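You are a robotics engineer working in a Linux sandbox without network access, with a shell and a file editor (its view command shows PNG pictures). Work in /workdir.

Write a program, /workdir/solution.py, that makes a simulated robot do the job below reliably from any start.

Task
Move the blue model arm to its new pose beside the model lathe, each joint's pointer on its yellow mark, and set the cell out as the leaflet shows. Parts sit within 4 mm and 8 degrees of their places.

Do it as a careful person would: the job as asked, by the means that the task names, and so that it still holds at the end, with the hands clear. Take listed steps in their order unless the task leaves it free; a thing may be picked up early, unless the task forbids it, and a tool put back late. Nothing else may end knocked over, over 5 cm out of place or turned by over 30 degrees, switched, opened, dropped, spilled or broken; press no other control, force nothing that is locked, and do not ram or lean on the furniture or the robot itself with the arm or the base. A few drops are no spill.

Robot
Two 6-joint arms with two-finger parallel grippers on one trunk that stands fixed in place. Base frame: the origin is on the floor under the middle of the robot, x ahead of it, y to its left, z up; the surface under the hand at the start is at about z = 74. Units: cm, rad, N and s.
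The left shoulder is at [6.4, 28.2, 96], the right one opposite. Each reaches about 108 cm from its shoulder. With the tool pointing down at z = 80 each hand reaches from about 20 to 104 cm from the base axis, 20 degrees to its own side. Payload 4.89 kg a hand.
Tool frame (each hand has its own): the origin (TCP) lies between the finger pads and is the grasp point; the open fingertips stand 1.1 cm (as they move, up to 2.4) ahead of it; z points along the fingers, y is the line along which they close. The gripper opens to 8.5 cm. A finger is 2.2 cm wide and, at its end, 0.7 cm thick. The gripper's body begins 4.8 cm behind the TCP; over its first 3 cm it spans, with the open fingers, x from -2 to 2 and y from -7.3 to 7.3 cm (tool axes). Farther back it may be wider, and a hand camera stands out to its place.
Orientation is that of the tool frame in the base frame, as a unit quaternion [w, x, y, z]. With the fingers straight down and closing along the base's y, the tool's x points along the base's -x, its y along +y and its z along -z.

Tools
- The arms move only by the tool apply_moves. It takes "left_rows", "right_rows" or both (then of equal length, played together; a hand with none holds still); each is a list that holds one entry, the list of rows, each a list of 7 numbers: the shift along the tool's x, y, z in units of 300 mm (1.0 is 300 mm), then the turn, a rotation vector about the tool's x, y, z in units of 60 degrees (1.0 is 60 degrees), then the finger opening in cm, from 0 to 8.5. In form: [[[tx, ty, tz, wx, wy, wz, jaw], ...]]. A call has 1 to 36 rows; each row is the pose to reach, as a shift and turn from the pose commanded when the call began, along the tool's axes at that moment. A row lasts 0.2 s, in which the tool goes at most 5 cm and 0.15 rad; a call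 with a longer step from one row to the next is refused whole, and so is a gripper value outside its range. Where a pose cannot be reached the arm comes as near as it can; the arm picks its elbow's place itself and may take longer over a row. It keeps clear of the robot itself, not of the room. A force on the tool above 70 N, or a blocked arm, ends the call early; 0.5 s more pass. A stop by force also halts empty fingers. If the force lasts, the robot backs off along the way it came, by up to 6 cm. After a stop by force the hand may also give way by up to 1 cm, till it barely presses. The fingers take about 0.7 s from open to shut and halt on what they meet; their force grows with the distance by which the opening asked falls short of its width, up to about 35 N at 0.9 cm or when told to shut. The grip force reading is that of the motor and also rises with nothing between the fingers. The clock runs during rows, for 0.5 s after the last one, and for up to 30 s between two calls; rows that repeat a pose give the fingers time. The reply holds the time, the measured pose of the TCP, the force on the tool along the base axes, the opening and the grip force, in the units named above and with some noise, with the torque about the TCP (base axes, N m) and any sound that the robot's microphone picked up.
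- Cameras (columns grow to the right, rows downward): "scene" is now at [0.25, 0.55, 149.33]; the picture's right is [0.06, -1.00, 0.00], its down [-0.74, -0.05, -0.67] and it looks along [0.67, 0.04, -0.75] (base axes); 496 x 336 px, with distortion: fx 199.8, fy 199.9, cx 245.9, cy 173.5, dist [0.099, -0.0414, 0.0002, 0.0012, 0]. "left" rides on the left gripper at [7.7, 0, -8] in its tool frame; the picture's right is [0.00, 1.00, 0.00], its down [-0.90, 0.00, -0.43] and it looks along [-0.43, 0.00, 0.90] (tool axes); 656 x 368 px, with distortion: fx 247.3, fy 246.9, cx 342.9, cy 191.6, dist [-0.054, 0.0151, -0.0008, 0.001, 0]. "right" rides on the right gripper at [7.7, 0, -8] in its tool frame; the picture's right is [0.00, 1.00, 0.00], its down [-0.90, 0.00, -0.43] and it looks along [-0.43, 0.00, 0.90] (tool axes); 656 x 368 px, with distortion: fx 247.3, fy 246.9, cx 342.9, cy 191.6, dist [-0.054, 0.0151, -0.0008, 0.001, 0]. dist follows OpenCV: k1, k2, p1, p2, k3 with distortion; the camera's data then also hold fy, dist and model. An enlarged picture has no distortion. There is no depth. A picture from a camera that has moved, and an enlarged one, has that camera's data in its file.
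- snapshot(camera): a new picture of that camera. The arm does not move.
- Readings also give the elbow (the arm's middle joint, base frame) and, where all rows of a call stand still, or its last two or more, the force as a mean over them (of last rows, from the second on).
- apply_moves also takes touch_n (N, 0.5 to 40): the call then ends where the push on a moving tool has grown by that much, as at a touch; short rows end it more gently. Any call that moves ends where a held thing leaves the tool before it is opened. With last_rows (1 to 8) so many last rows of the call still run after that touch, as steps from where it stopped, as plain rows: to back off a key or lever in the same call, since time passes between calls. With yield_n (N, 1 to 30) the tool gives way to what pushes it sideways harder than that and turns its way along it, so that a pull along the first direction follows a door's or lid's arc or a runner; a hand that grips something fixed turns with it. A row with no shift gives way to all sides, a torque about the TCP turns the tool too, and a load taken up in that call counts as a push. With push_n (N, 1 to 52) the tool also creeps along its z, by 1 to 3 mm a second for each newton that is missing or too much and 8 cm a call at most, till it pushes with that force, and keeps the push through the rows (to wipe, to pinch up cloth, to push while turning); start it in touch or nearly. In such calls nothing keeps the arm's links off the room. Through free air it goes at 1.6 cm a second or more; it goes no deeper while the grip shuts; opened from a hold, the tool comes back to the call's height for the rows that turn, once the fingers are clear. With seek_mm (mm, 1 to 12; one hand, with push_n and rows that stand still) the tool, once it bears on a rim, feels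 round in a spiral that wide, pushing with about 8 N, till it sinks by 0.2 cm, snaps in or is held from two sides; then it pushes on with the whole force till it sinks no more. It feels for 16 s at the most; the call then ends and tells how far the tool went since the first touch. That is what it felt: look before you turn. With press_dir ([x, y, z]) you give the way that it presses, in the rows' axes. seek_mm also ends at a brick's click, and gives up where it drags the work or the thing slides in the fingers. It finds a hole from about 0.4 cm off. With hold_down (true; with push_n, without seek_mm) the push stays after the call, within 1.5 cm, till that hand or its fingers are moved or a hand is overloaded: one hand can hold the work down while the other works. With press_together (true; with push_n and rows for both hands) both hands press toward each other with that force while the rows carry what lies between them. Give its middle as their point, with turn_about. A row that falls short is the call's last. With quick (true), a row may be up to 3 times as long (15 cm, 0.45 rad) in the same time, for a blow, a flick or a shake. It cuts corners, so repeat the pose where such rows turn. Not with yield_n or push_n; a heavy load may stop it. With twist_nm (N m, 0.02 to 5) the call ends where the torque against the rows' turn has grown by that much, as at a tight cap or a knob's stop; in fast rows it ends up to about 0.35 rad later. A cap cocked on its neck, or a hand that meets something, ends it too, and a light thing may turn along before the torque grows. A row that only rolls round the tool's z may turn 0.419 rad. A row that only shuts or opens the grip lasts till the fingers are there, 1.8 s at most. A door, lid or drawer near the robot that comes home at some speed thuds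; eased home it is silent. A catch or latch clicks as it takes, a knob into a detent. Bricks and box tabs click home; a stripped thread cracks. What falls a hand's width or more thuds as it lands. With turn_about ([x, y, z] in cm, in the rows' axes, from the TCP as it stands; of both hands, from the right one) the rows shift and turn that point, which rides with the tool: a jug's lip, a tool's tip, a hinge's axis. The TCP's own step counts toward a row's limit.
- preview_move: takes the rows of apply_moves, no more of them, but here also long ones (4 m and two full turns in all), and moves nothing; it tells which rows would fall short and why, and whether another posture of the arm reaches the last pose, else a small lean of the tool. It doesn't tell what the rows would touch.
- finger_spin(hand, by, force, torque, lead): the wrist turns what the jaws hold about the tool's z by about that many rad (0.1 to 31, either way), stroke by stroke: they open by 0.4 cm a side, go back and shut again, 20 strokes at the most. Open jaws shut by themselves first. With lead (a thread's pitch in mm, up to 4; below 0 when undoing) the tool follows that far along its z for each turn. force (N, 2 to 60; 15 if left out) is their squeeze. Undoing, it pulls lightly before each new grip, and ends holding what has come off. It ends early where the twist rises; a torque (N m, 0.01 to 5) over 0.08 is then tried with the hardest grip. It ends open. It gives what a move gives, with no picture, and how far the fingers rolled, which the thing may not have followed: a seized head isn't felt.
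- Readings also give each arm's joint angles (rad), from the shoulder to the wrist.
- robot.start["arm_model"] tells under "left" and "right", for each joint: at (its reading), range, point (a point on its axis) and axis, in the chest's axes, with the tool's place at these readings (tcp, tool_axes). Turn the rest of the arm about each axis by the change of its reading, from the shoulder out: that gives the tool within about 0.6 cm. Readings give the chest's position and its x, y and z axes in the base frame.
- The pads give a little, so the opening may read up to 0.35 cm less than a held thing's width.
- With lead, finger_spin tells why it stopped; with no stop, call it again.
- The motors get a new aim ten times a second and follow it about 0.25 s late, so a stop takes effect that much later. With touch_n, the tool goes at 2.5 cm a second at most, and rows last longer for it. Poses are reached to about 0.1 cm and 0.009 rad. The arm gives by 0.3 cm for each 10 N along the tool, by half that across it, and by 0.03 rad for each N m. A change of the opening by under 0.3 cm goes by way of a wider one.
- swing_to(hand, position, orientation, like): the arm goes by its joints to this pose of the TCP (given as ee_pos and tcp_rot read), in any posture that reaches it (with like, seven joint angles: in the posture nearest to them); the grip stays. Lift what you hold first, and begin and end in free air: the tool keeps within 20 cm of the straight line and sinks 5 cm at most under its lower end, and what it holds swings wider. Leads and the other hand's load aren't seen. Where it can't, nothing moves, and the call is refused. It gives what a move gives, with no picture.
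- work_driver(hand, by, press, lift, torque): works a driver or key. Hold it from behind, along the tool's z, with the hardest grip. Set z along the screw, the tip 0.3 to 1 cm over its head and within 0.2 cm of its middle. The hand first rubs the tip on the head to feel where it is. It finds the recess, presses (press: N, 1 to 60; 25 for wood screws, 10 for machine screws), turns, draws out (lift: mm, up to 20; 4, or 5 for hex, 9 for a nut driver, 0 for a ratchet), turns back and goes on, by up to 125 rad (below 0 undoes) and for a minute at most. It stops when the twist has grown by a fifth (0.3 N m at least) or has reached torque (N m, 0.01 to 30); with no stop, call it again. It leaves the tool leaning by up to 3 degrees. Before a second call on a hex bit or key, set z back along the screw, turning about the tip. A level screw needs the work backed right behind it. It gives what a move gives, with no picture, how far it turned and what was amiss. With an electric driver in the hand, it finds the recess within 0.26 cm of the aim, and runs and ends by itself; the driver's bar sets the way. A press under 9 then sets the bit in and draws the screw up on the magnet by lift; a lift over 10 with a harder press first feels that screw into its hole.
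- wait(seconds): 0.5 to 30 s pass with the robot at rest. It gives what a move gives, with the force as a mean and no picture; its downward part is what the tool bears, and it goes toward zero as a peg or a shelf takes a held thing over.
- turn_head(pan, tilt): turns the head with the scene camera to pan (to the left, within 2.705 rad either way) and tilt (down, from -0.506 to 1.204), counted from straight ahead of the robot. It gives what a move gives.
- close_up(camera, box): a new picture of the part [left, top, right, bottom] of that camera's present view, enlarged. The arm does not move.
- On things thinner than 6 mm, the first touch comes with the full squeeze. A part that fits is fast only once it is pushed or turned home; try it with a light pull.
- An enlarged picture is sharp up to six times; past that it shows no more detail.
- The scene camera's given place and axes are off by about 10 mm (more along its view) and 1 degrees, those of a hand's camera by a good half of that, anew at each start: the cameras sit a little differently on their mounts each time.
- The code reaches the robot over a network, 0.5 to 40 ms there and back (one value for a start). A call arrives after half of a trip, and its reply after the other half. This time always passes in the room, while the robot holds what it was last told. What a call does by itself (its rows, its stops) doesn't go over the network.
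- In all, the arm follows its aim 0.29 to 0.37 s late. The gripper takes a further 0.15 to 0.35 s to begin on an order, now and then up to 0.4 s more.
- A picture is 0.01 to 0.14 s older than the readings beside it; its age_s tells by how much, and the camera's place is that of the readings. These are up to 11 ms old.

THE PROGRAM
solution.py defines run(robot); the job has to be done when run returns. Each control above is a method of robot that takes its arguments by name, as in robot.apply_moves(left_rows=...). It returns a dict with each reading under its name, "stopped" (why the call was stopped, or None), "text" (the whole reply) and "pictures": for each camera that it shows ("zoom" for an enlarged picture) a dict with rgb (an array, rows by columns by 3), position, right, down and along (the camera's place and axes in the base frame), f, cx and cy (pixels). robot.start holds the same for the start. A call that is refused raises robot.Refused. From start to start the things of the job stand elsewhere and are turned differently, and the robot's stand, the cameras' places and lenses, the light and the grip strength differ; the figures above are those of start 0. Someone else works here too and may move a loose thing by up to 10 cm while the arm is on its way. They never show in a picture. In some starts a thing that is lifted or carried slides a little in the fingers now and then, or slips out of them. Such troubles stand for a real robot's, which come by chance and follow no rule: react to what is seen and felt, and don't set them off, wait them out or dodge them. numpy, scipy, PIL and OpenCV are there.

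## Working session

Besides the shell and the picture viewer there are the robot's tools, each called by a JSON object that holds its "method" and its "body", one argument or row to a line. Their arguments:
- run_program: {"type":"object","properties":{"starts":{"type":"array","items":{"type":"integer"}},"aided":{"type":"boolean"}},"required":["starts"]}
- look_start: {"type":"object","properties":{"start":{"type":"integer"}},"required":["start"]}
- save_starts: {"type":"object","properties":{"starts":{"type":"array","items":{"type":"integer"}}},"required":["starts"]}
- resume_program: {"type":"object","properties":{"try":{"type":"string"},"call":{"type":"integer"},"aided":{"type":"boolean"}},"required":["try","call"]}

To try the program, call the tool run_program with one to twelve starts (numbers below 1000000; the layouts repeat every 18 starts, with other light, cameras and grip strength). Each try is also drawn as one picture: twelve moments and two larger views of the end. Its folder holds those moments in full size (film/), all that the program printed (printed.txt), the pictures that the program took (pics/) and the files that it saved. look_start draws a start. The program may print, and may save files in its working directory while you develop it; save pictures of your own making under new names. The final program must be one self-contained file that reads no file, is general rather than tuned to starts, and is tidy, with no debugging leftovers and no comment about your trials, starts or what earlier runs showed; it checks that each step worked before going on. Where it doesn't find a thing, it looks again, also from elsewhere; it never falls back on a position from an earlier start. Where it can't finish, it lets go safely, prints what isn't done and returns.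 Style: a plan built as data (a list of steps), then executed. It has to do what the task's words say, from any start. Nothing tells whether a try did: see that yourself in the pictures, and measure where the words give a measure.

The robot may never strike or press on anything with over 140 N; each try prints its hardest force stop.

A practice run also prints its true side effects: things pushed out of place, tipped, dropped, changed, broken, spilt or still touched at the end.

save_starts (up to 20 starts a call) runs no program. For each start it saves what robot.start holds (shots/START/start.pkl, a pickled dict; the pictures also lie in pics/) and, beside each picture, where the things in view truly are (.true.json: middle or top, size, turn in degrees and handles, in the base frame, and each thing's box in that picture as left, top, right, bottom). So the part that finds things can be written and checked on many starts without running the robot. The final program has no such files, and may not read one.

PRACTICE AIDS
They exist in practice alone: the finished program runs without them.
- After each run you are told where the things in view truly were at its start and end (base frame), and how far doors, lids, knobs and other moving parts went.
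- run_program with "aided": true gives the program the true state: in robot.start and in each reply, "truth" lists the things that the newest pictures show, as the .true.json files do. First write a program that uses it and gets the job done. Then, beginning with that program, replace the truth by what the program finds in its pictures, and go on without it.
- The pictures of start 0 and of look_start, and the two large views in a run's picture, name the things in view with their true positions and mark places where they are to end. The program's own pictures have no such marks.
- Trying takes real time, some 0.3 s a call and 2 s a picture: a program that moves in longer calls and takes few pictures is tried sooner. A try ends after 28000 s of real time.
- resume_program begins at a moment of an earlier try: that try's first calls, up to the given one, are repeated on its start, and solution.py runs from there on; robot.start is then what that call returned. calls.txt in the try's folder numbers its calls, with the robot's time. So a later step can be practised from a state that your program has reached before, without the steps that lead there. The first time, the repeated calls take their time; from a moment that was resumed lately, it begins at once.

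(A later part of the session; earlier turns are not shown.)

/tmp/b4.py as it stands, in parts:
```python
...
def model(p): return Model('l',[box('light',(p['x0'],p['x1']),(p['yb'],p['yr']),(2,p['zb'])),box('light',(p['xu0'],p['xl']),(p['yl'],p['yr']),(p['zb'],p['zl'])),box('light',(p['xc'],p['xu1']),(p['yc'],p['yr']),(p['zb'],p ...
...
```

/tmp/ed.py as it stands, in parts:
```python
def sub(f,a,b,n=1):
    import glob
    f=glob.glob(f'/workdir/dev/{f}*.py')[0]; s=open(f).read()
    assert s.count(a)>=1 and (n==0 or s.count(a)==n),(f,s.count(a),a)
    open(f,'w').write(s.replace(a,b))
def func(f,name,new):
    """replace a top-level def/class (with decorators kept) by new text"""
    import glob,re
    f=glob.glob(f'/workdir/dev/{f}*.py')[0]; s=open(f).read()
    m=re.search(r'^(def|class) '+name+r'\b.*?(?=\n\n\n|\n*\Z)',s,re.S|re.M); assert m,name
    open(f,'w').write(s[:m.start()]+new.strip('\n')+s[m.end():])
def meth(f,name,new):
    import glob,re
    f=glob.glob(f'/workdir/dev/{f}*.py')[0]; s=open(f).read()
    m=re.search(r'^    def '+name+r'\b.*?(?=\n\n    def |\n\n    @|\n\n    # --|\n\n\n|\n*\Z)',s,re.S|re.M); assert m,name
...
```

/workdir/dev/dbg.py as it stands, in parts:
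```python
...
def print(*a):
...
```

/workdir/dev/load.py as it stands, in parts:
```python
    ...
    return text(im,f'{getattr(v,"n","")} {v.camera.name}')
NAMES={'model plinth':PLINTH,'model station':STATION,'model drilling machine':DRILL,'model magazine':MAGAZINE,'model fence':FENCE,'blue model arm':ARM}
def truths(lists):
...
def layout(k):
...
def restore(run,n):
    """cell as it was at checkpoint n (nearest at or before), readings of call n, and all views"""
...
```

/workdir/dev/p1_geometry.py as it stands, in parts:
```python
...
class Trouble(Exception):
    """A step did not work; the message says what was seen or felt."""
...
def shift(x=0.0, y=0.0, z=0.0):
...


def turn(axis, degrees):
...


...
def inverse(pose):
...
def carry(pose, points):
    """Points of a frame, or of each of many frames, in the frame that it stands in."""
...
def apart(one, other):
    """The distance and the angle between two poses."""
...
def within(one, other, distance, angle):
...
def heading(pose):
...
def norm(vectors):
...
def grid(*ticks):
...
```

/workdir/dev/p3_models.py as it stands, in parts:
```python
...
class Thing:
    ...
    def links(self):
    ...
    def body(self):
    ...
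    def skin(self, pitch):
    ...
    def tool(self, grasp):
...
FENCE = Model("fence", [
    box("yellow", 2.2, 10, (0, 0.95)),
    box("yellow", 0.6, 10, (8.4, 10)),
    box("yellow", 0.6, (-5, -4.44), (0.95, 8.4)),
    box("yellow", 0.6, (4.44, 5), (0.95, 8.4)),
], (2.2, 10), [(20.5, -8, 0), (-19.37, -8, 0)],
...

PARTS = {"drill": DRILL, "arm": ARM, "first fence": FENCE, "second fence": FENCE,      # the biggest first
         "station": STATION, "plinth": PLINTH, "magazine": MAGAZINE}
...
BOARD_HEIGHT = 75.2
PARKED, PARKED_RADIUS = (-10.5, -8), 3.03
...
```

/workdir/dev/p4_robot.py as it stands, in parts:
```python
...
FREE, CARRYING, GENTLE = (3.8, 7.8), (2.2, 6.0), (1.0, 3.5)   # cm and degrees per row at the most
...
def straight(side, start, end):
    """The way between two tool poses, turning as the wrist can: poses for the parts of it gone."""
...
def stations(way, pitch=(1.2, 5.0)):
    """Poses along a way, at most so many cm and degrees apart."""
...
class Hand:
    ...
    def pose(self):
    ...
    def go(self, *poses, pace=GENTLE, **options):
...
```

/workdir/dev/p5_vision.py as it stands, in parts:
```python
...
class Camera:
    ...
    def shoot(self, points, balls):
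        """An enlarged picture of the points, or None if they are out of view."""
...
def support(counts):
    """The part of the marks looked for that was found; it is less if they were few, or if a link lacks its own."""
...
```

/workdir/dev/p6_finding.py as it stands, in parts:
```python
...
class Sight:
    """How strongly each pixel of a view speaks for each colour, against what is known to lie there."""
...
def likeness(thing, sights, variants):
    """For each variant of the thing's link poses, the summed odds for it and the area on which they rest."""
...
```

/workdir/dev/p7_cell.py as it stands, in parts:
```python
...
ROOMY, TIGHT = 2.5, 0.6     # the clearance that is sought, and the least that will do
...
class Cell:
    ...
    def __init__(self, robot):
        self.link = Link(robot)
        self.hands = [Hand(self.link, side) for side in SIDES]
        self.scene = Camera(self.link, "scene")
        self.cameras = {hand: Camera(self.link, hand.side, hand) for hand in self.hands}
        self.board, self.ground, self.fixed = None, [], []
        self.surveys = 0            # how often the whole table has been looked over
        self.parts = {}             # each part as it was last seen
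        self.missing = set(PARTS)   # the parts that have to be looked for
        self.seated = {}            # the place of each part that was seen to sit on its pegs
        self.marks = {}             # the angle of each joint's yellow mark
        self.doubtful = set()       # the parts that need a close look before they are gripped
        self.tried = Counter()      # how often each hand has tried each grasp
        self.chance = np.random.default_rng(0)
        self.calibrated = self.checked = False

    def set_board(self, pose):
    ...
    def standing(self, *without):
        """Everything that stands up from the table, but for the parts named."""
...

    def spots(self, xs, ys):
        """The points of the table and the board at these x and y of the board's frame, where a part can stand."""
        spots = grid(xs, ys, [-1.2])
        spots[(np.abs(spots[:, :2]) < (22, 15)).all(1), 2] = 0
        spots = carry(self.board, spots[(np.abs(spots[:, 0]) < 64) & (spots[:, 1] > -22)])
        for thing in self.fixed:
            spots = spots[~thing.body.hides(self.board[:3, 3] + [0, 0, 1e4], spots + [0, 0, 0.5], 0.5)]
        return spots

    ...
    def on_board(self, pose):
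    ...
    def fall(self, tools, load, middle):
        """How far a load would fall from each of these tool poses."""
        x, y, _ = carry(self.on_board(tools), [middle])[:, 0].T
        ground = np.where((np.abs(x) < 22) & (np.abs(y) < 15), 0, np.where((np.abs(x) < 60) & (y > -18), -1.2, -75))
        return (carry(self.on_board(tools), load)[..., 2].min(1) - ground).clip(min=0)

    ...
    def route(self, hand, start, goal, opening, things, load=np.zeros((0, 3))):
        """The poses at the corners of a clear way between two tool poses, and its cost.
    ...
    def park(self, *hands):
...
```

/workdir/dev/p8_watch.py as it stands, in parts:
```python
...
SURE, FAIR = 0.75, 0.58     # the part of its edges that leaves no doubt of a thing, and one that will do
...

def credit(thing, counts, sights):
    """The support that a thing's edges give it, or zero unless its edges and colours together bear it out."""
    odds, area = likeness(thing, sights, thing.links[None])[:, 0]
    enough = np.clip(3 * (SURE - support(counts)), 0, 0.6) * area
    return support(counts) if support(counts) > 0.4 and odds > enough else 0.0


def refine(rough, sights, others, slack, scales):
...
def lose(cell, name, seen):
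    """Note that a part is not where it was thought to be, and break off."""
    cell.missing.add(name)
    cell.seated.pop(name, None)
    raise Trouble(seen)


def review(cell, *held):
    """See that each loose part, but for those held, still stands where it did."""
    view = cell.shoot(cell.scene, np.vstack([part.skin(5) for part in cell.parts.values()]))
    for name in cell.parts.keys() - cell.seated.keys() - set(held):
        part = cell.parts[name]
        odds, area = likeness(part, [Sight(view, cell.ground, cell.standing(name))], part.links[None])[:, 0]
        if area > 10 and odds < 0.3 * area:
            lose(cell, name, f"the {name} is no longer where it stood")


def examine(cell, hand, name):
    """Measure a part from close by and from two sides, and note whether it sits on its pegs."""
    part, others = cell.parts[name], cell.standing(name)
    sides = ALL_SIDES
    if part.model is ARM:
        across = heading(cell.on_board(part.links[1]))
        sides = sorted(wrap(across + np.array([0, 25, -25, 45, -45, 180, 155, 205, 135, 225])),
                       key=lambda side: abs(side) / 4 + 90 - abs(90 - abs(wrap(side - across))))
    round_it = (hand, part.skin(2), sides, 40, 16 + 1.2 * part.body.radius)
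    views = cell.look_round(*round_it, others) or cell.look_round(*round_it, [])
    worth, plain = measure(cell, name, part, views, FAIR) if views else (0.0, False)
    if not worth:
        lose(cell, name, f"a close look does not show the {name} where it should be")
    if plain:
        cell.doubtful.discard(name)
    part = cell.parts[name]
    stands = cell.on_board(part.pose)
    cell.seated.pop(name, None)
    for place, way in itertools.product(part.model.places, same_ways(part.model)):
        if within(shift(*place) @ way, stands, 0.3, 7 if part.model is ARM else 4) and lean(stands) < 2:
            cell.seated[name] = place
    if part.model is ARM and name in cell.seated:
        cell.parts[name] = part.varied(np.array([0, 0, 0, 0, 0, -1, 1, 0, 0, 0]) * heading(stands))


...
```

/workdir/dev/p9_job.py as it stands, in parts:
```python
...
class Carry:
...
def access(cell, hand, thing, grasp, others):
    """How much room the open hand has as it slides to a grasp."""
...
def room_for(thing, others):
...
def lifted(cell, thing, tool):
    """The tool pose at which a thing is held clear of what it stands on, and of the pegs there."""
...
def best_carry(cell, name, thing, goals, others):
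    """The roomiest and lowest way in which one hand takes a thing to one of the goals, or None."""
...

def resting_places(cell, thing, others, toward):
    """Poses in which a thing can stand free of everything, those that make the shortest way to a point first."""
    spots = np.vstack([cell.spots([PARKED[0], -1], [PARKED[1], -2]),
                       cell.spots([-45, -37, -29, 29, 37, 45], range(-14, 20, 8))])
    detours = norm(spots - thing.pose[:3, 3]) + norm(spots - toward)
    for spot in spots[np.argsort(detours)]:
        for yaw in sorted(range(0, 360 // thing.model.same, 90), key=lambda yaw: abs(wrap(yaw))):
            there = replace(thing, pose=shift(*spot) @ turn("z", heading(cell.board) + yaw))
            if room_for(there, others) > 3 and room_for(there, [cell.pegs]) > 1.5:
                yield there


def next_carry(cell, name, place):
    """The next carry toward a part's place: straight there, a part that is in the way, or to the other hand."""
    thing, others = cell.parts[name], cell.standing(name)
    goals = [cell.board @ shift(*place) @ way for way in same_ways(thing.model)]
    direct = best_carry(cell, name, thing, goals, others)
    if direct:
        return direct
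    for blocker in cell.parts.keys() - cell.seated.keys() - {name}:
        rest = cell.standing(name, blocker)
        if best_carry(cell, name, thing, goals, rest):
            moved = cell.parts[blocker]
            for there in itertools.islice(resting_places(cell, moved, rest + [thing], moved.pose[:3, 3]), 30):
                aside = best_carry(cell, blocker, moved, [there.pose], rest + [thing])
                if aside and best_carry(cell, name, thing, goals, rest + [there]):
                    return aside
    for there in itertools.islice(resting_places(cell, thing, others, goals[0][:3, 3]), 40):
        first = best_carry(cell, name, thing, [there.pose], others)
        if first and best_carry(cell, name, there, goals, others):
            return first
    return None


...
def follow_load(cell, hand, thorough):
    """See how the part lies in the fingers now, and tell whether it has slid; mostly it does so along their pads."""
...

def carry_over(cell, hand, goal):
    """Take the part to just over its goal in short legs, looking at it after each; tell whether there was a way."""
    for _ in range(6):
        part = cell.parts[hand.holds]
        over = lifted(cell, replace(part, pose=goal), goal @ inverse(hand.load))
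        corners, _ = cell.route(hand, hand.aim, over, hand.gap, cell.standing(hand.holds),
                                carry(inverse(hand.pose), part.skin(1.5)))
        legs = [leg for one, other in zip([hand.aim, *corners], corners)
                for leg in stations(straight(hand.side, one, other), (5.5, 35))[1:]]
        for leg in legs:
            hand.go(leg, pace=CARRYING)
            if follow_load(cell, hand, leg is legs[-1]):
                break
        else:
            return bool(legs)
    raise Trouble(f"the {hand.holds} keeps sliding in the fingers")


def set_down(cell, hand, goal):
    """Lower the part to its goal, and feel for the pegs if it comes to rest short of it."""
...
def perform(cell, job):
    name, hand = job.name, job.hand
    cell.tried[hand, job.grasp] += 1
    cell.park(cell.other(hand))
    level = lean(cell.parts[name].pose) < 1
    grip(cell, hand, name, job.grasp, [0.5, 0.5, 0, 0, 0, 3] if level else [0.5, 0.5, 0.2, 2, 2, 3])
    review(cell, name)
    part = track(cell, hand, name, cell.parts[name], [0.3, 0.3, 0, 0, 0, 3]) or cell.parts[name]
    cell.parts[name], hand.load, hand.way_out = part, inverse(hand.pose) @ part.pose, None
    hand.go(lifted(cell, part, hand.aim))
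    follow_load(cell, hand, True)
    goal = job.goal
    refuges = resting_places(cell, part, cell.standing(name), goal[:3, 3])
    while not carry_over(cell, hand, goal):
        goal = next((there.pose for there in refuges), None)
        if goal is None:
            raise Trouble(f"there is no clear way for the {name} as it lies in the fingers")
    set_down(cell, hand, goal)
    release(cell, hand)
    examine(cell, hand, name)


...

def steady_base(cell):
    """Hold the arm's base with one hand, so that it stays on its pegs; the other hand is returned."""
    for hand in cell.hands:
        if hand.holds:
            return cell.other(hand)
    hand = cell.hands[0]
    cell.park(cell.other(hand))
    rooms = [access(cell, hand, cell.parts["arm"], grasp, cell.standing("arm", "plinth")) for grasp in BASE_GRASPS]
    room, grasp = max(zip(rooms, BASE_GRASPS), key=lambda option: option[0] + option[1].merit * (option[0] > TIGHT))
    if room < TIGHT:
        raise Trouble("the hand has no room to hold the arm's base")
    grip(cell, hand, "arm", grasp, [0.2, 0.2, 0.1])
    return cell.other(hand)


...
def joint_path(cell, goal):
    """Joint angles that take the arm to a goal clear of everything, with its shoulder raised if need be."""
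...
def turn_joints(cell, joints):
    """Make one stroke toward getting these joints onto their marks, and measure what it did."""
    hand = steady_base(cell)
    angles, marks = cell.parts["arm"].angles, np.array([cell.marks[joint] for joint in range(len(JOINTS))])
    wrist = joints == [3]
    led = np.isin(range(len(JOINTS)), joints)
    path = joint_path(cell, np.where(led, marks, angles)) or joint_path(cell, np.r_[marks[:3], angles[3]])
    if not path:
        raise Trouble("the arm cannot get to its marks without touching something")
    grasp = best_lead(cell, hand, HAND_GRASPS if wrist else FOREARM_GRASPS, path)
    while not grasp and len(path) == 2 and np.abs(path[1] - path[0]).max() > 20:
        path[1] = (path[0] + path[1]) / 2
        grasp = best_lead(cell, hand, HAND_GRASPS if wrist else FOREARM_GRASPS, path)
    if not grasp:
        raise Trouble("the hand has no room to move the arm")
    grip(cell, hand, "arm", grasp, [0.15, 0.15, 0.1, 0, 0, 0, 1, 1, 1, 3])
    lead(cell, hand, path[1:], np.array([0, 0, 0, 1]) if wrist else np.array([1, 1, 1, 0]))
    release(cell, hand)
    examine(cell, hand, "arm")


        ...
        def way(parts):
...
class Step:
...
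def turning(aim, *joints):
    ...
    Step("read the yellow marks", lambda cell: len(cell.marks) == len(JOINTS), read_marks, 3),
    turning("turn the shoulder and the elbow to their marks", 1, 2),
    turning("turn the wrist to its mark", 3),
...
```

```bash
cd /workdir; cat > /tmp/e1.py <<'E'
exec(open('/workdir/dev/ed.py').read())
func('p8','credit','''
def credit(thing, counts, sights):
    """The support that a thing's edges give it; zero if that leaves a doubt which its colours do not settle."""
    worth = support(counts)
    odds, area = likeness(thing, sights, thing.links[None])[:, 0]
    return worth if worth > SURE or (worth > 0.4 and odds > min(3 * (SURE - worth), 0.6) * area) else 0.0
''')
sub('p8','''    cell.missing.add(name)
    cell.seated.pop(name, None)
    raise Trouble(seen)''','''    cell.missing.add(name)
    cell.losses[name] += 1
    cell.seated.pop(name, None)
    raise Trouble(seen)''')
func('p8','review','''
def review(cell, *held):
    """See by its colours that each loose part, but for those held, still stands where it did."""
    view = cell.shoot(cell.scene, np.vstack([part.skin(5) for part in cell.parts.values()]))
    for name in sorted(cell.parts.keys() - cell.seated.keys() - set(held)):
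        part = cell.parts[name]
        odds, area = likeness(part, [Sight(view, cell.ground, cell.standing(name))], part.links[None])[:, 0]
        if area > 10 and odds < 0.3 * area and not any(within(pose, part.pose, 1, 10) for pose in cell.faint[name]):
            cell.faint[name].append(part.pose)
            lose(cell, name, f"the scene camera does not show the {name} where it stood")
''')
sub('p8','''    round_it = (hand, part.skin(2), sides, 40, 16 + 1.2 * part.body.radius)
''','''    skew, elevation = ((0, 40), (20, 50), (-20, 33))[cell.losses[name] % 3]
    round_it = (hand, part.skin(2), np.add(sides, skew), elevation, 16 + 1.2 * part.body.radius)
''')
sub('p7','''        self.tried = Counter()      # how often each hand has tried each grasp
''','''        self.losses = Counter()     # how often each part was not found where it should have been
        self.faint = {name: [] for name in PARTS}       # the poses at which the scene camera has missed each part
        self.tried = Counter()      # how often each hand has tried each grasp
''')
sub('p7','''        self.calibrated = self.checked = False
''','''        self.calibrated = self.cramped = self.checked = False
''')
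func('p9','resting_places','''
def free_stands(cell, thing, others, spots, yaws):
    """The thing on each of these spots and at each of these yaws where it has level ground and room round it."""
    foot = grid(*np.outer(np.add(thing.model.foot, 2), [-0.5, 0.5]), [0])
    for spot, yaw in itertools.product(spots, yaws):
        there = replace(thing, pose=shift(*spot) @ turn("z", yaw))
        corners = carry(cell.on_board(there.pose), foot)[:, :2]
        level = over_board(corners).all() or (over_table(corners).all() and room_for(there, cell.ground[:1]) > 1)
        if level and room_for(there, [cell.pegs]) > 1.5 and room_for(there, others) > 3:
            yield there


def resting_places(cell, thing, others, toward):
    """The thing on the free spots all over the table, those first that make the shortest way to a point."""
    spots = np.vstack([cell.spots([PARKED[0], -1], [PARKED[1], -2]),
                       cell.spots([-45, -37, -29, 29, 37, 45], range(-14, 20, 8))])
    detours = norm(spots - thing.pose[:3, 3]) + norm(spots - toward)
    yaws = heading(cell.board) + np.array([0, 90, -90, 180][:4 // thing.model.same])
    return itertools.islice(free_stands(cell, thing, others, spots[np.argsort(detours)], yaws), 40)


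def refuges(cell, hand):
    """Poses close by in which the hand can stand its load and grip it anew, the nearest first."""
    part, others = cell.parts[hand.holds], cell.standing(hand.holds)
    spots = cell.spots(*cell.on_board(part.pose)[:2, 3:] + np.arange(-20, 21, 2))
    spots = spots[np.argsort(norm(spots - part.pose[:3, 3]))]
    for there in free_stands(cell, part, others, spots, [heading(part.pose)]):
        if access(cell, hand, there, hand.grasp, others) > 2 * TIGHT:
            yield there.pose
''')
sub('p9','''            for there in itertools.islice(resting_places(cell, moved, rest + [thing], moved.pose[:3, 3]), 30):''','''            for there in resting_places(cell, moved, rest + [thing], moved.pose[:3, 3]):''')
sub('p9','''    for there in itertools.islice(resting_places(cell, thing, others, goals[0][:3, 3]), 40):''','''    for there in resting_places(cell, thing, others, goals[0][:3, 3]):''')
sub('p9','''    for blocker in cell.parts.keys() - cell.seated.keys() - {name}:''','''    for blocker in cell.loose(name):''')
sub('p8','''    for name in sorted(cell.parts.keys() - cell.seated.keys() - set(held)):''','''    for name in cell.loose(*held):''')
sub('p7','''    def spots(self, xs, ys):''','''    def loose(self, *without):
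        """The names of the parts that do not sit on their pegs, but for those named."""
        return [name for name in self.parts if name not in self.seated and name not in without]

    def spots(self, xs, ys):''')
sub('p7','''        spots[(np.abs(spots[:, :2]) < (22, 15)).all(1), 2] = 0
        spots = carry(self.board, spots[(np.abs(spots[:, 0]) < 64) & (spots[:, 1] > -22)])
''','''        spots[over_board(spots), 2] = 0
        spots = carry(self.board, spots[over_table(spots)])
''')
sub('p7','''        x, y, _ = carry(self.on_board(tools), [middle])[:, 0].T
        ground = np.where((np.abs(x) < 22) & (np.abs(y) < 15), 0, np.where((np.abs(x) < 60) & (y > -18), -1.2, -75))
''','''        middles = carry(self.on_board(tools), [middle])[:, 0]
        ground = np.where(over_board(middles), 0, np.where(over_table(middles, 4), -1.2, -BOARD_HEIGHT))
''')
open('/workdir/dev/p3_models.py','a').write('''

def over_board(points):
    return (np.abs(points[:, :2]) < (22, 15)).all(1)


def over_table(points, margin=0.0):
    return (np.abs(points[:, 0]) < 64 - margin) & (points[:, 1] > margin - 22)
''')
func('p9','carry_over','''
def legs_to(cell, hand, goal):
    """Short legs by which the hand takes its load to just over a goal; there are none if there is no way."""
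    part = cell.parts[hand.holds]
    over = lifted(cell, replace(part, pose=goal), goal @ inverse(hand.load))
    corners, _ = cell.route(hand, hand.aim, over, hand.gap, cell.standing(hand.holds),
                            carry(inverse(hand.pose), part.skin(1.5)))
    return [leg for one, other in zip([hand.aim, *corners], corners)
            for leg in stations(straight(hand.side, one, other), (5.5, 35))[1:]]


def carry_over(cell, hand, goal):
    """Take the load to just over its goal, looking at it after each leg; the result is the pose that it is over.

    If it has slid far in the fingers, or if there is no way, it is taken to a refuge instead.
    """
    for _ in range(6):
        part = cell.parts[hand.holds]
        go_on = within(part.tool(hand.grasp), hand.pose, 1.3, 12) or apart(part.pose, goal)[0] < 7
        ends = itertools.chain([goal] * go_on, itertools.islice(refuges(cell, hand), 6), [goal] * (not go_on))
        end, legs = next(((end, legs) for end in ends if (legs := legs_to(cell, hand, end))), (None, []))
        if not legs:
            raise Trouble(f"there is no clear way for the {hand.holds} as it lies in the fingers")
        for leg in legs:
            hand.go(leg, pace=CARRYING)
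            if follow_load(cell, hand, leg is legs[-1]):
                break
        else:
            return end
    raise Trouble(f"the {hand.holds} keeps sliding in the fingers")
''')
sub('p9','''    goal = job.goal
    refuges = resting_places(cell, part, cell.standing(name), goal[:3, 3])
    while not carry_over(cell, hand, goal):
        goal = next((there.pose for there in refuges), None)
        if goal is None:
            raise Trouble(f"there is no clear way for the {name} as it lies in the fingers")
    set_down(cell, hand, goal)
''','''    set_down(cell, hand, carry_over(cell, hand, job.goal))
''')
sub('p9','''def steady_base(cell):''','''def cramp(cell, seen):
    """Note that there is too little room round the arm, and break off."""
    cell.cramped = True
    raise Trouble(seen)


def make_room(cell):
    """Take the loose part that stands nearest to the arm, if one is near it, farther away."""
    def away(thing):
        return apart(thing.pose, cell.parts["arm"].pose)[0]

    cell.cramped = False
    cell.park(*cell.hands)
    for name in sorted(cell.loose(), key=lambda name: away(cell.parts[name])):
        part, others = cell.parts[name], cell.standing(name)
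        for there in resting_places(cell, part, others, part.pose[:3, 3]) if away(part) < 28 else ():
            job = away(there) > 30 and best_carry(cell, name, part, [there.pose], others)
            if job:
                return perform(cell, job)
    raise Trouble("there is no loose part near the arm that a hand could take away")


def steady_base(cell):''')
sub('p9','''        raise Trouble("the hand has no room to hold the arm's base")''','''        cramp(cell, "the hand has no room to hold the arm's base")''')
sub('p9','''        raise Trouble("the arm cannot get to its marks without touching something")''','''        cramp(cell, "the arm cannot get to its marks without touching something")''')
sub('p9','''        raise Trouble("the hand has no room to move the arm")''','''        cramp(cell, "the hand has no room to move the arm")''')
sub('p9','''    turning("turn the shoulder and the elbow to their marks", 1, 2),''','''    Step("make room round the arm", lambda cell: not cell.cramped, make_room),
    turning("turn the shoulder and the elbow to their marks", 1, 2),''')
E
python3 /tmp/e1.py; python3 --version; cat build.sh; cat dev/tail.py; cat dev/smoke.py; cat /tmp/b1.py; cat /tmp/par.sh; nproc
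```

```text
Python 3.13.15
#!/bin/bash
# ./build.sh [extra dev files]  -> solution.py
cd /workdir; cat dev/p[0-9]_*.py "$@" > solution.py; python3 -m py_compile solution.py && wc -l solution.py

# ================= dev harness (not part of the final program)
import pickle as _pickle, time as _time, traceback as _tb
_LOG = open("log.txt", "w"); _REC = open("rec.pkl", "wb"); _T0 = _time.time()
def log(*a): _LOG.write(' '.join(map(str, a)) + '\n'); _LOG.flush()
class _Spy:
    def __init__(s, robot):
        s._r = robot; s.start = robot.start; s.Refused = robot.Refused; s.n = 0; s.truth = {}
        _pickle.dump(("start", {}, dict(robot.start)), _REC)
    def __getattr__(s, name):
        f = getattr(s._r, name)
        def call(**kw):
            r = f(**kw); s.n += 1; _pickle.dump((name, kw, dict(r)), _REC); _REC.flush()
            return r
        return call
_run = run
def run(robot):
    np.set_printoptions(suppress=True, linewidth=220, precision=2)
    spy = _Spy(robot); globals()["SPY"] = spy
    try: _run(spy)
    except Exception:
        log(_tb.format_exc()); __import__('sys').stdout.write('EXCEPTION ' + _tb.format_exc().splitlines()[-1][:100] + '\n')
    finally: log("real", round(_time.time() - _T0), "cpu", round(_time.process_time()))
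# replay an old record through solution.py for a crash check
import sys,pickle,runpy,os
os.makedirs('/tmp/smoke',exist_ok=True); os.chdir('/tmp/smoke')
f=open(f'/workdir/runs/{sys.argv[1]}/rec.pkl','rb'); N=int(sys.argv[2])
class Done(BaseException): pass
class R:
    Refused=RuntimeError; start=pickle.load(f)[2]; n=0
    def __getattr__(s,name):
        def call(**k):
            R.n+=1
            if R.n>N: raise Done
            while True:
                n,kk,r=pickle.load(f)
                if n==name: return r
        return call
try: runpy.run_path('/workdir/solution.py')['run'](R())
except Done: print('ok')
exec(open('/workdir/dev/load.py').read())
for k in map(int,sys.argv[1:]):
    cell=layout(k); out=[]; t0=time.time(); miss=set(PARTS)-set(cell.parts)
    for model,i in [(PLINTH,0),(ARM,0),(None,0),(STATION,0),(DRILL,0),(MAGAZINE,0),(FENCE,0),(FENCE,1)]:
        if model is None:
            if 'arm' not in cell.seated: continue
            L,R=cell.hands; cell.marks=dict(enumerate([135,30,15,-45])); rest=L.aim
            rooms=[access(cell,L,cell.parts['arm'],g,cell.standing('arm','plinth')) for g in BASE_GRASPS]
            room,g=max(zip(rooms,BASE_GRASPS),key=lambda o:o[0]+o[1].merit*(o[0]>TIGHT)); put(cell,L,cell.parts['arm'].tool(g)); cell.link.readings['left_finger_gap']=5.6; s=f'hold{BASE_GRASPS.index(g)}:{room:.1f}'
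            for goal,G in (([0,30,15,15],FOREARM_GRASPS),([0,30,15,-45],HAND_GRASPS),([0,30,15,-45],HAND_GRASPS),([135,30,15,-45],FOREARM_GRASPS)):
                if np.allclose(goal,cell.parts['arm'].angles): continue
                path=joint_path(cell,np.array(goal,float))
                if not path: s+=' NOPATH'; continue
                g=best_lead(cell,R,G,path)
                if not g and len(path)==2: path[1]=(path[0]+path[1])/2; g=best_lead(cell,R,G,path)
                s+=f' {G.index(g) if g else "NONE"}/{len(path)}'; cell.parts['arm']=replace(cell.parts['arm'],angles=path[-1])
            put(cell,L,rest); out.append(s); continue
        place=model.places[i]
        for n in range(4):
            job=None
            for name in sorted([n for n in cell.parts if PARTS[n] is model and n not in cell.seated],key=lambda n:apart(cell.parts[n].pose,cell.board@shift(*place))[0]):
                job=next_carry(cell,name,place)
                if job: break
            if not job: out.append(model.name[:3]+' FAIL'); break
            cell.parts[job.name]=replace(cell.parts[job.name],pose=job.goal); b=cell.on_board(job.goal)[:3,3]; done=norm(b-place)<.1 and job.name==name
            out.append(f'{job.name[:3]}{job.hand.side[0].upper()}{PARTS[job.name].grasps.index(job.grasp)}:{job.cost:.1f}'+('' if done else f'>({b[0]:.0f},{b[1]:.0f})'))
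            if done: cell.seated[name]=place; break
    print(k,cell.board[:2,3].astype(int),*miss,' '.join(out),f'{time.time()-t0:.0f}s',flush=True)
#!/bin/bash
# par.sh script argsA -- argsB
s=$1; export OMP_NUM_THREADS=1 OPENBLAS_NUM_THREADS=1
python3 $s $2 > /tmp/o1 2>&1 & python3 $s $3 > /tmp/o2 2>&1; wait; cat /tmp/o1 /tmp/o2
2
```

```bash
cd /workdir; cat > /tmp/t3.py <<'E'
exec(open('/workdir/dev/load.py').read())
c,views=restore('021_start49',368)
h=c.hands[0]; h.holds='first fence'; h.grasp=FENCE.grasps[9]; h.opening=0.15
for n in ('drill','station','magazine'): pass
part=Thing(FENCE,c.board@shift(-10.55,-17.6,-0.44)@turn('z',110.6)@turn('x',5)); c.parts['first fence']=part
h.load=inverse(h.pose)@part.pose
best=min(FENCE.grasps,key=lambda g:sum(apart(part.tool(g),h.pose))); h.grasp=best; print(apart(part.tool(best),h.pose))
t=time.time()
for p in itertools.islice(refuges(c,h),4):
    print(c.on_board(p)[:3,3],heading(c.on_board(p)),len(legs_to(c,h,p)),round(time.time()-t,1))
# make_room
c=layout(0)
for n,p in (('plinth',(7.5,-8.5,0)),('arm',(7.5,-8.5,2.2))): c.parts[n]=replace(c.parts[n],pose=c.board@shift(*p)); c.seated[n]=p
c.parts['drill']=replace(c.parts['drill'],pose=c.board@shift(26,-10,-1.2))
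c.marks=dict(enumerate([135,30,15,-45]))
print(joint_path(c,np.array([0,30,15,15.])))
perform=lambda c,j:print(j.name,j.hand.side,c.on_board(j.goal)[:3,3])
t=time.time(); make_room(c); print(time.time()-t)
E
python3 /tmp/t3.py; timeout 560 /tmp/par.sh /tmp/b1.py "0 3 9" "6 11 16"
```

```text
(np.float64(2.6275409683917084), np.float64(7.723980223659524))
[-10.55  -5.6    0.  ] 110.6 4 0.4
[-8.55 -5.6   0.  ] 110.6 5 0.6
[-10.55  -3.6    0.  ] 110.6 4 0.9
[-12.55  -1.6    0.  ] 110.6 5 1.1
None
drill right [37.   2.  -1.2]
0.3751709461212158
0 [64  5] pliR9:-0.4 armL0:-1.2 hold0:2.5 0/2 4/2 2/2 1/5 staR0:-0.8 driR0:-0.5 magL7:1.2 firL3:3.2 secL0:-1.7 16s
3 [64 10] pliL0:-1.2 armL0:1.0 hold0:2.5 0/2 2/2 3/5 staR0:-1.2 driR0:-1.5 magL10:1.2 firL0:2.8 secL0:-1.5 24s
9 [64  5] armL0:-2.5>(-1,-2) pliR9:0.4 armL0:-2.0 hold0:2.5 0/2 2/2 1/5 staR0:-1.9 driR3:-0.4 magL4:-0.6 firL3:3.3 secL0:-1.6 22s
6 [59 -5] pliR0:-0.8 armL1:4.2 hold0:2.5 0/2 2/2 1/5 staR1:3.2 driR3:-2.3>(29,10) driR0:-1.9 magL4:0.2 firL3:3.3 secL0:-1.6 19s
11 [59 10] pliL0:0.7 armR113:0.2 hold0:2.5 0/2 2/2 1/5 staL0:-2.0 driR0:-1.6 magL10:1.9 firL3:3.4 secL0:-2.0 27s
16 [64  0] armL0:-2.3>(-1,-2) pliL9:-0.0 armL0:-2.0 hold0:2.5 0/2 2/2 1/5 staR8:0.1 driR0:-0.4 magL1:0.9 firL3:3.1 secL0:-1.5 21s
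```

```bash
cd /workdir; ./build.sh dev/dbg.py dev/tail.py; timeout 500 python3 dev/smoke.py 021_start2 70 2>&1 | tail -3; tail -5 /tmp/smoke/log.txt | cut -c1-150
```

```text
2065 solution.py
ok
  64 t 155.7 c   47        send right 5 {'push_n': 10, 'seek_mm': 4} False miss [-0.03  0.15 -0.72] 0.1 F [-0.6  0.3  0.6] gap 5.61 stopped in row 5 (
  64 t 155.7 c   47      < set_down off goal [-0.09 -0.01 -0.06  0.02  0.36 -0.05]
  64 t 155.7 c   47      > release right
  66 t 160.5 c   47      > examine right plinth
real 43 cpu 47
```

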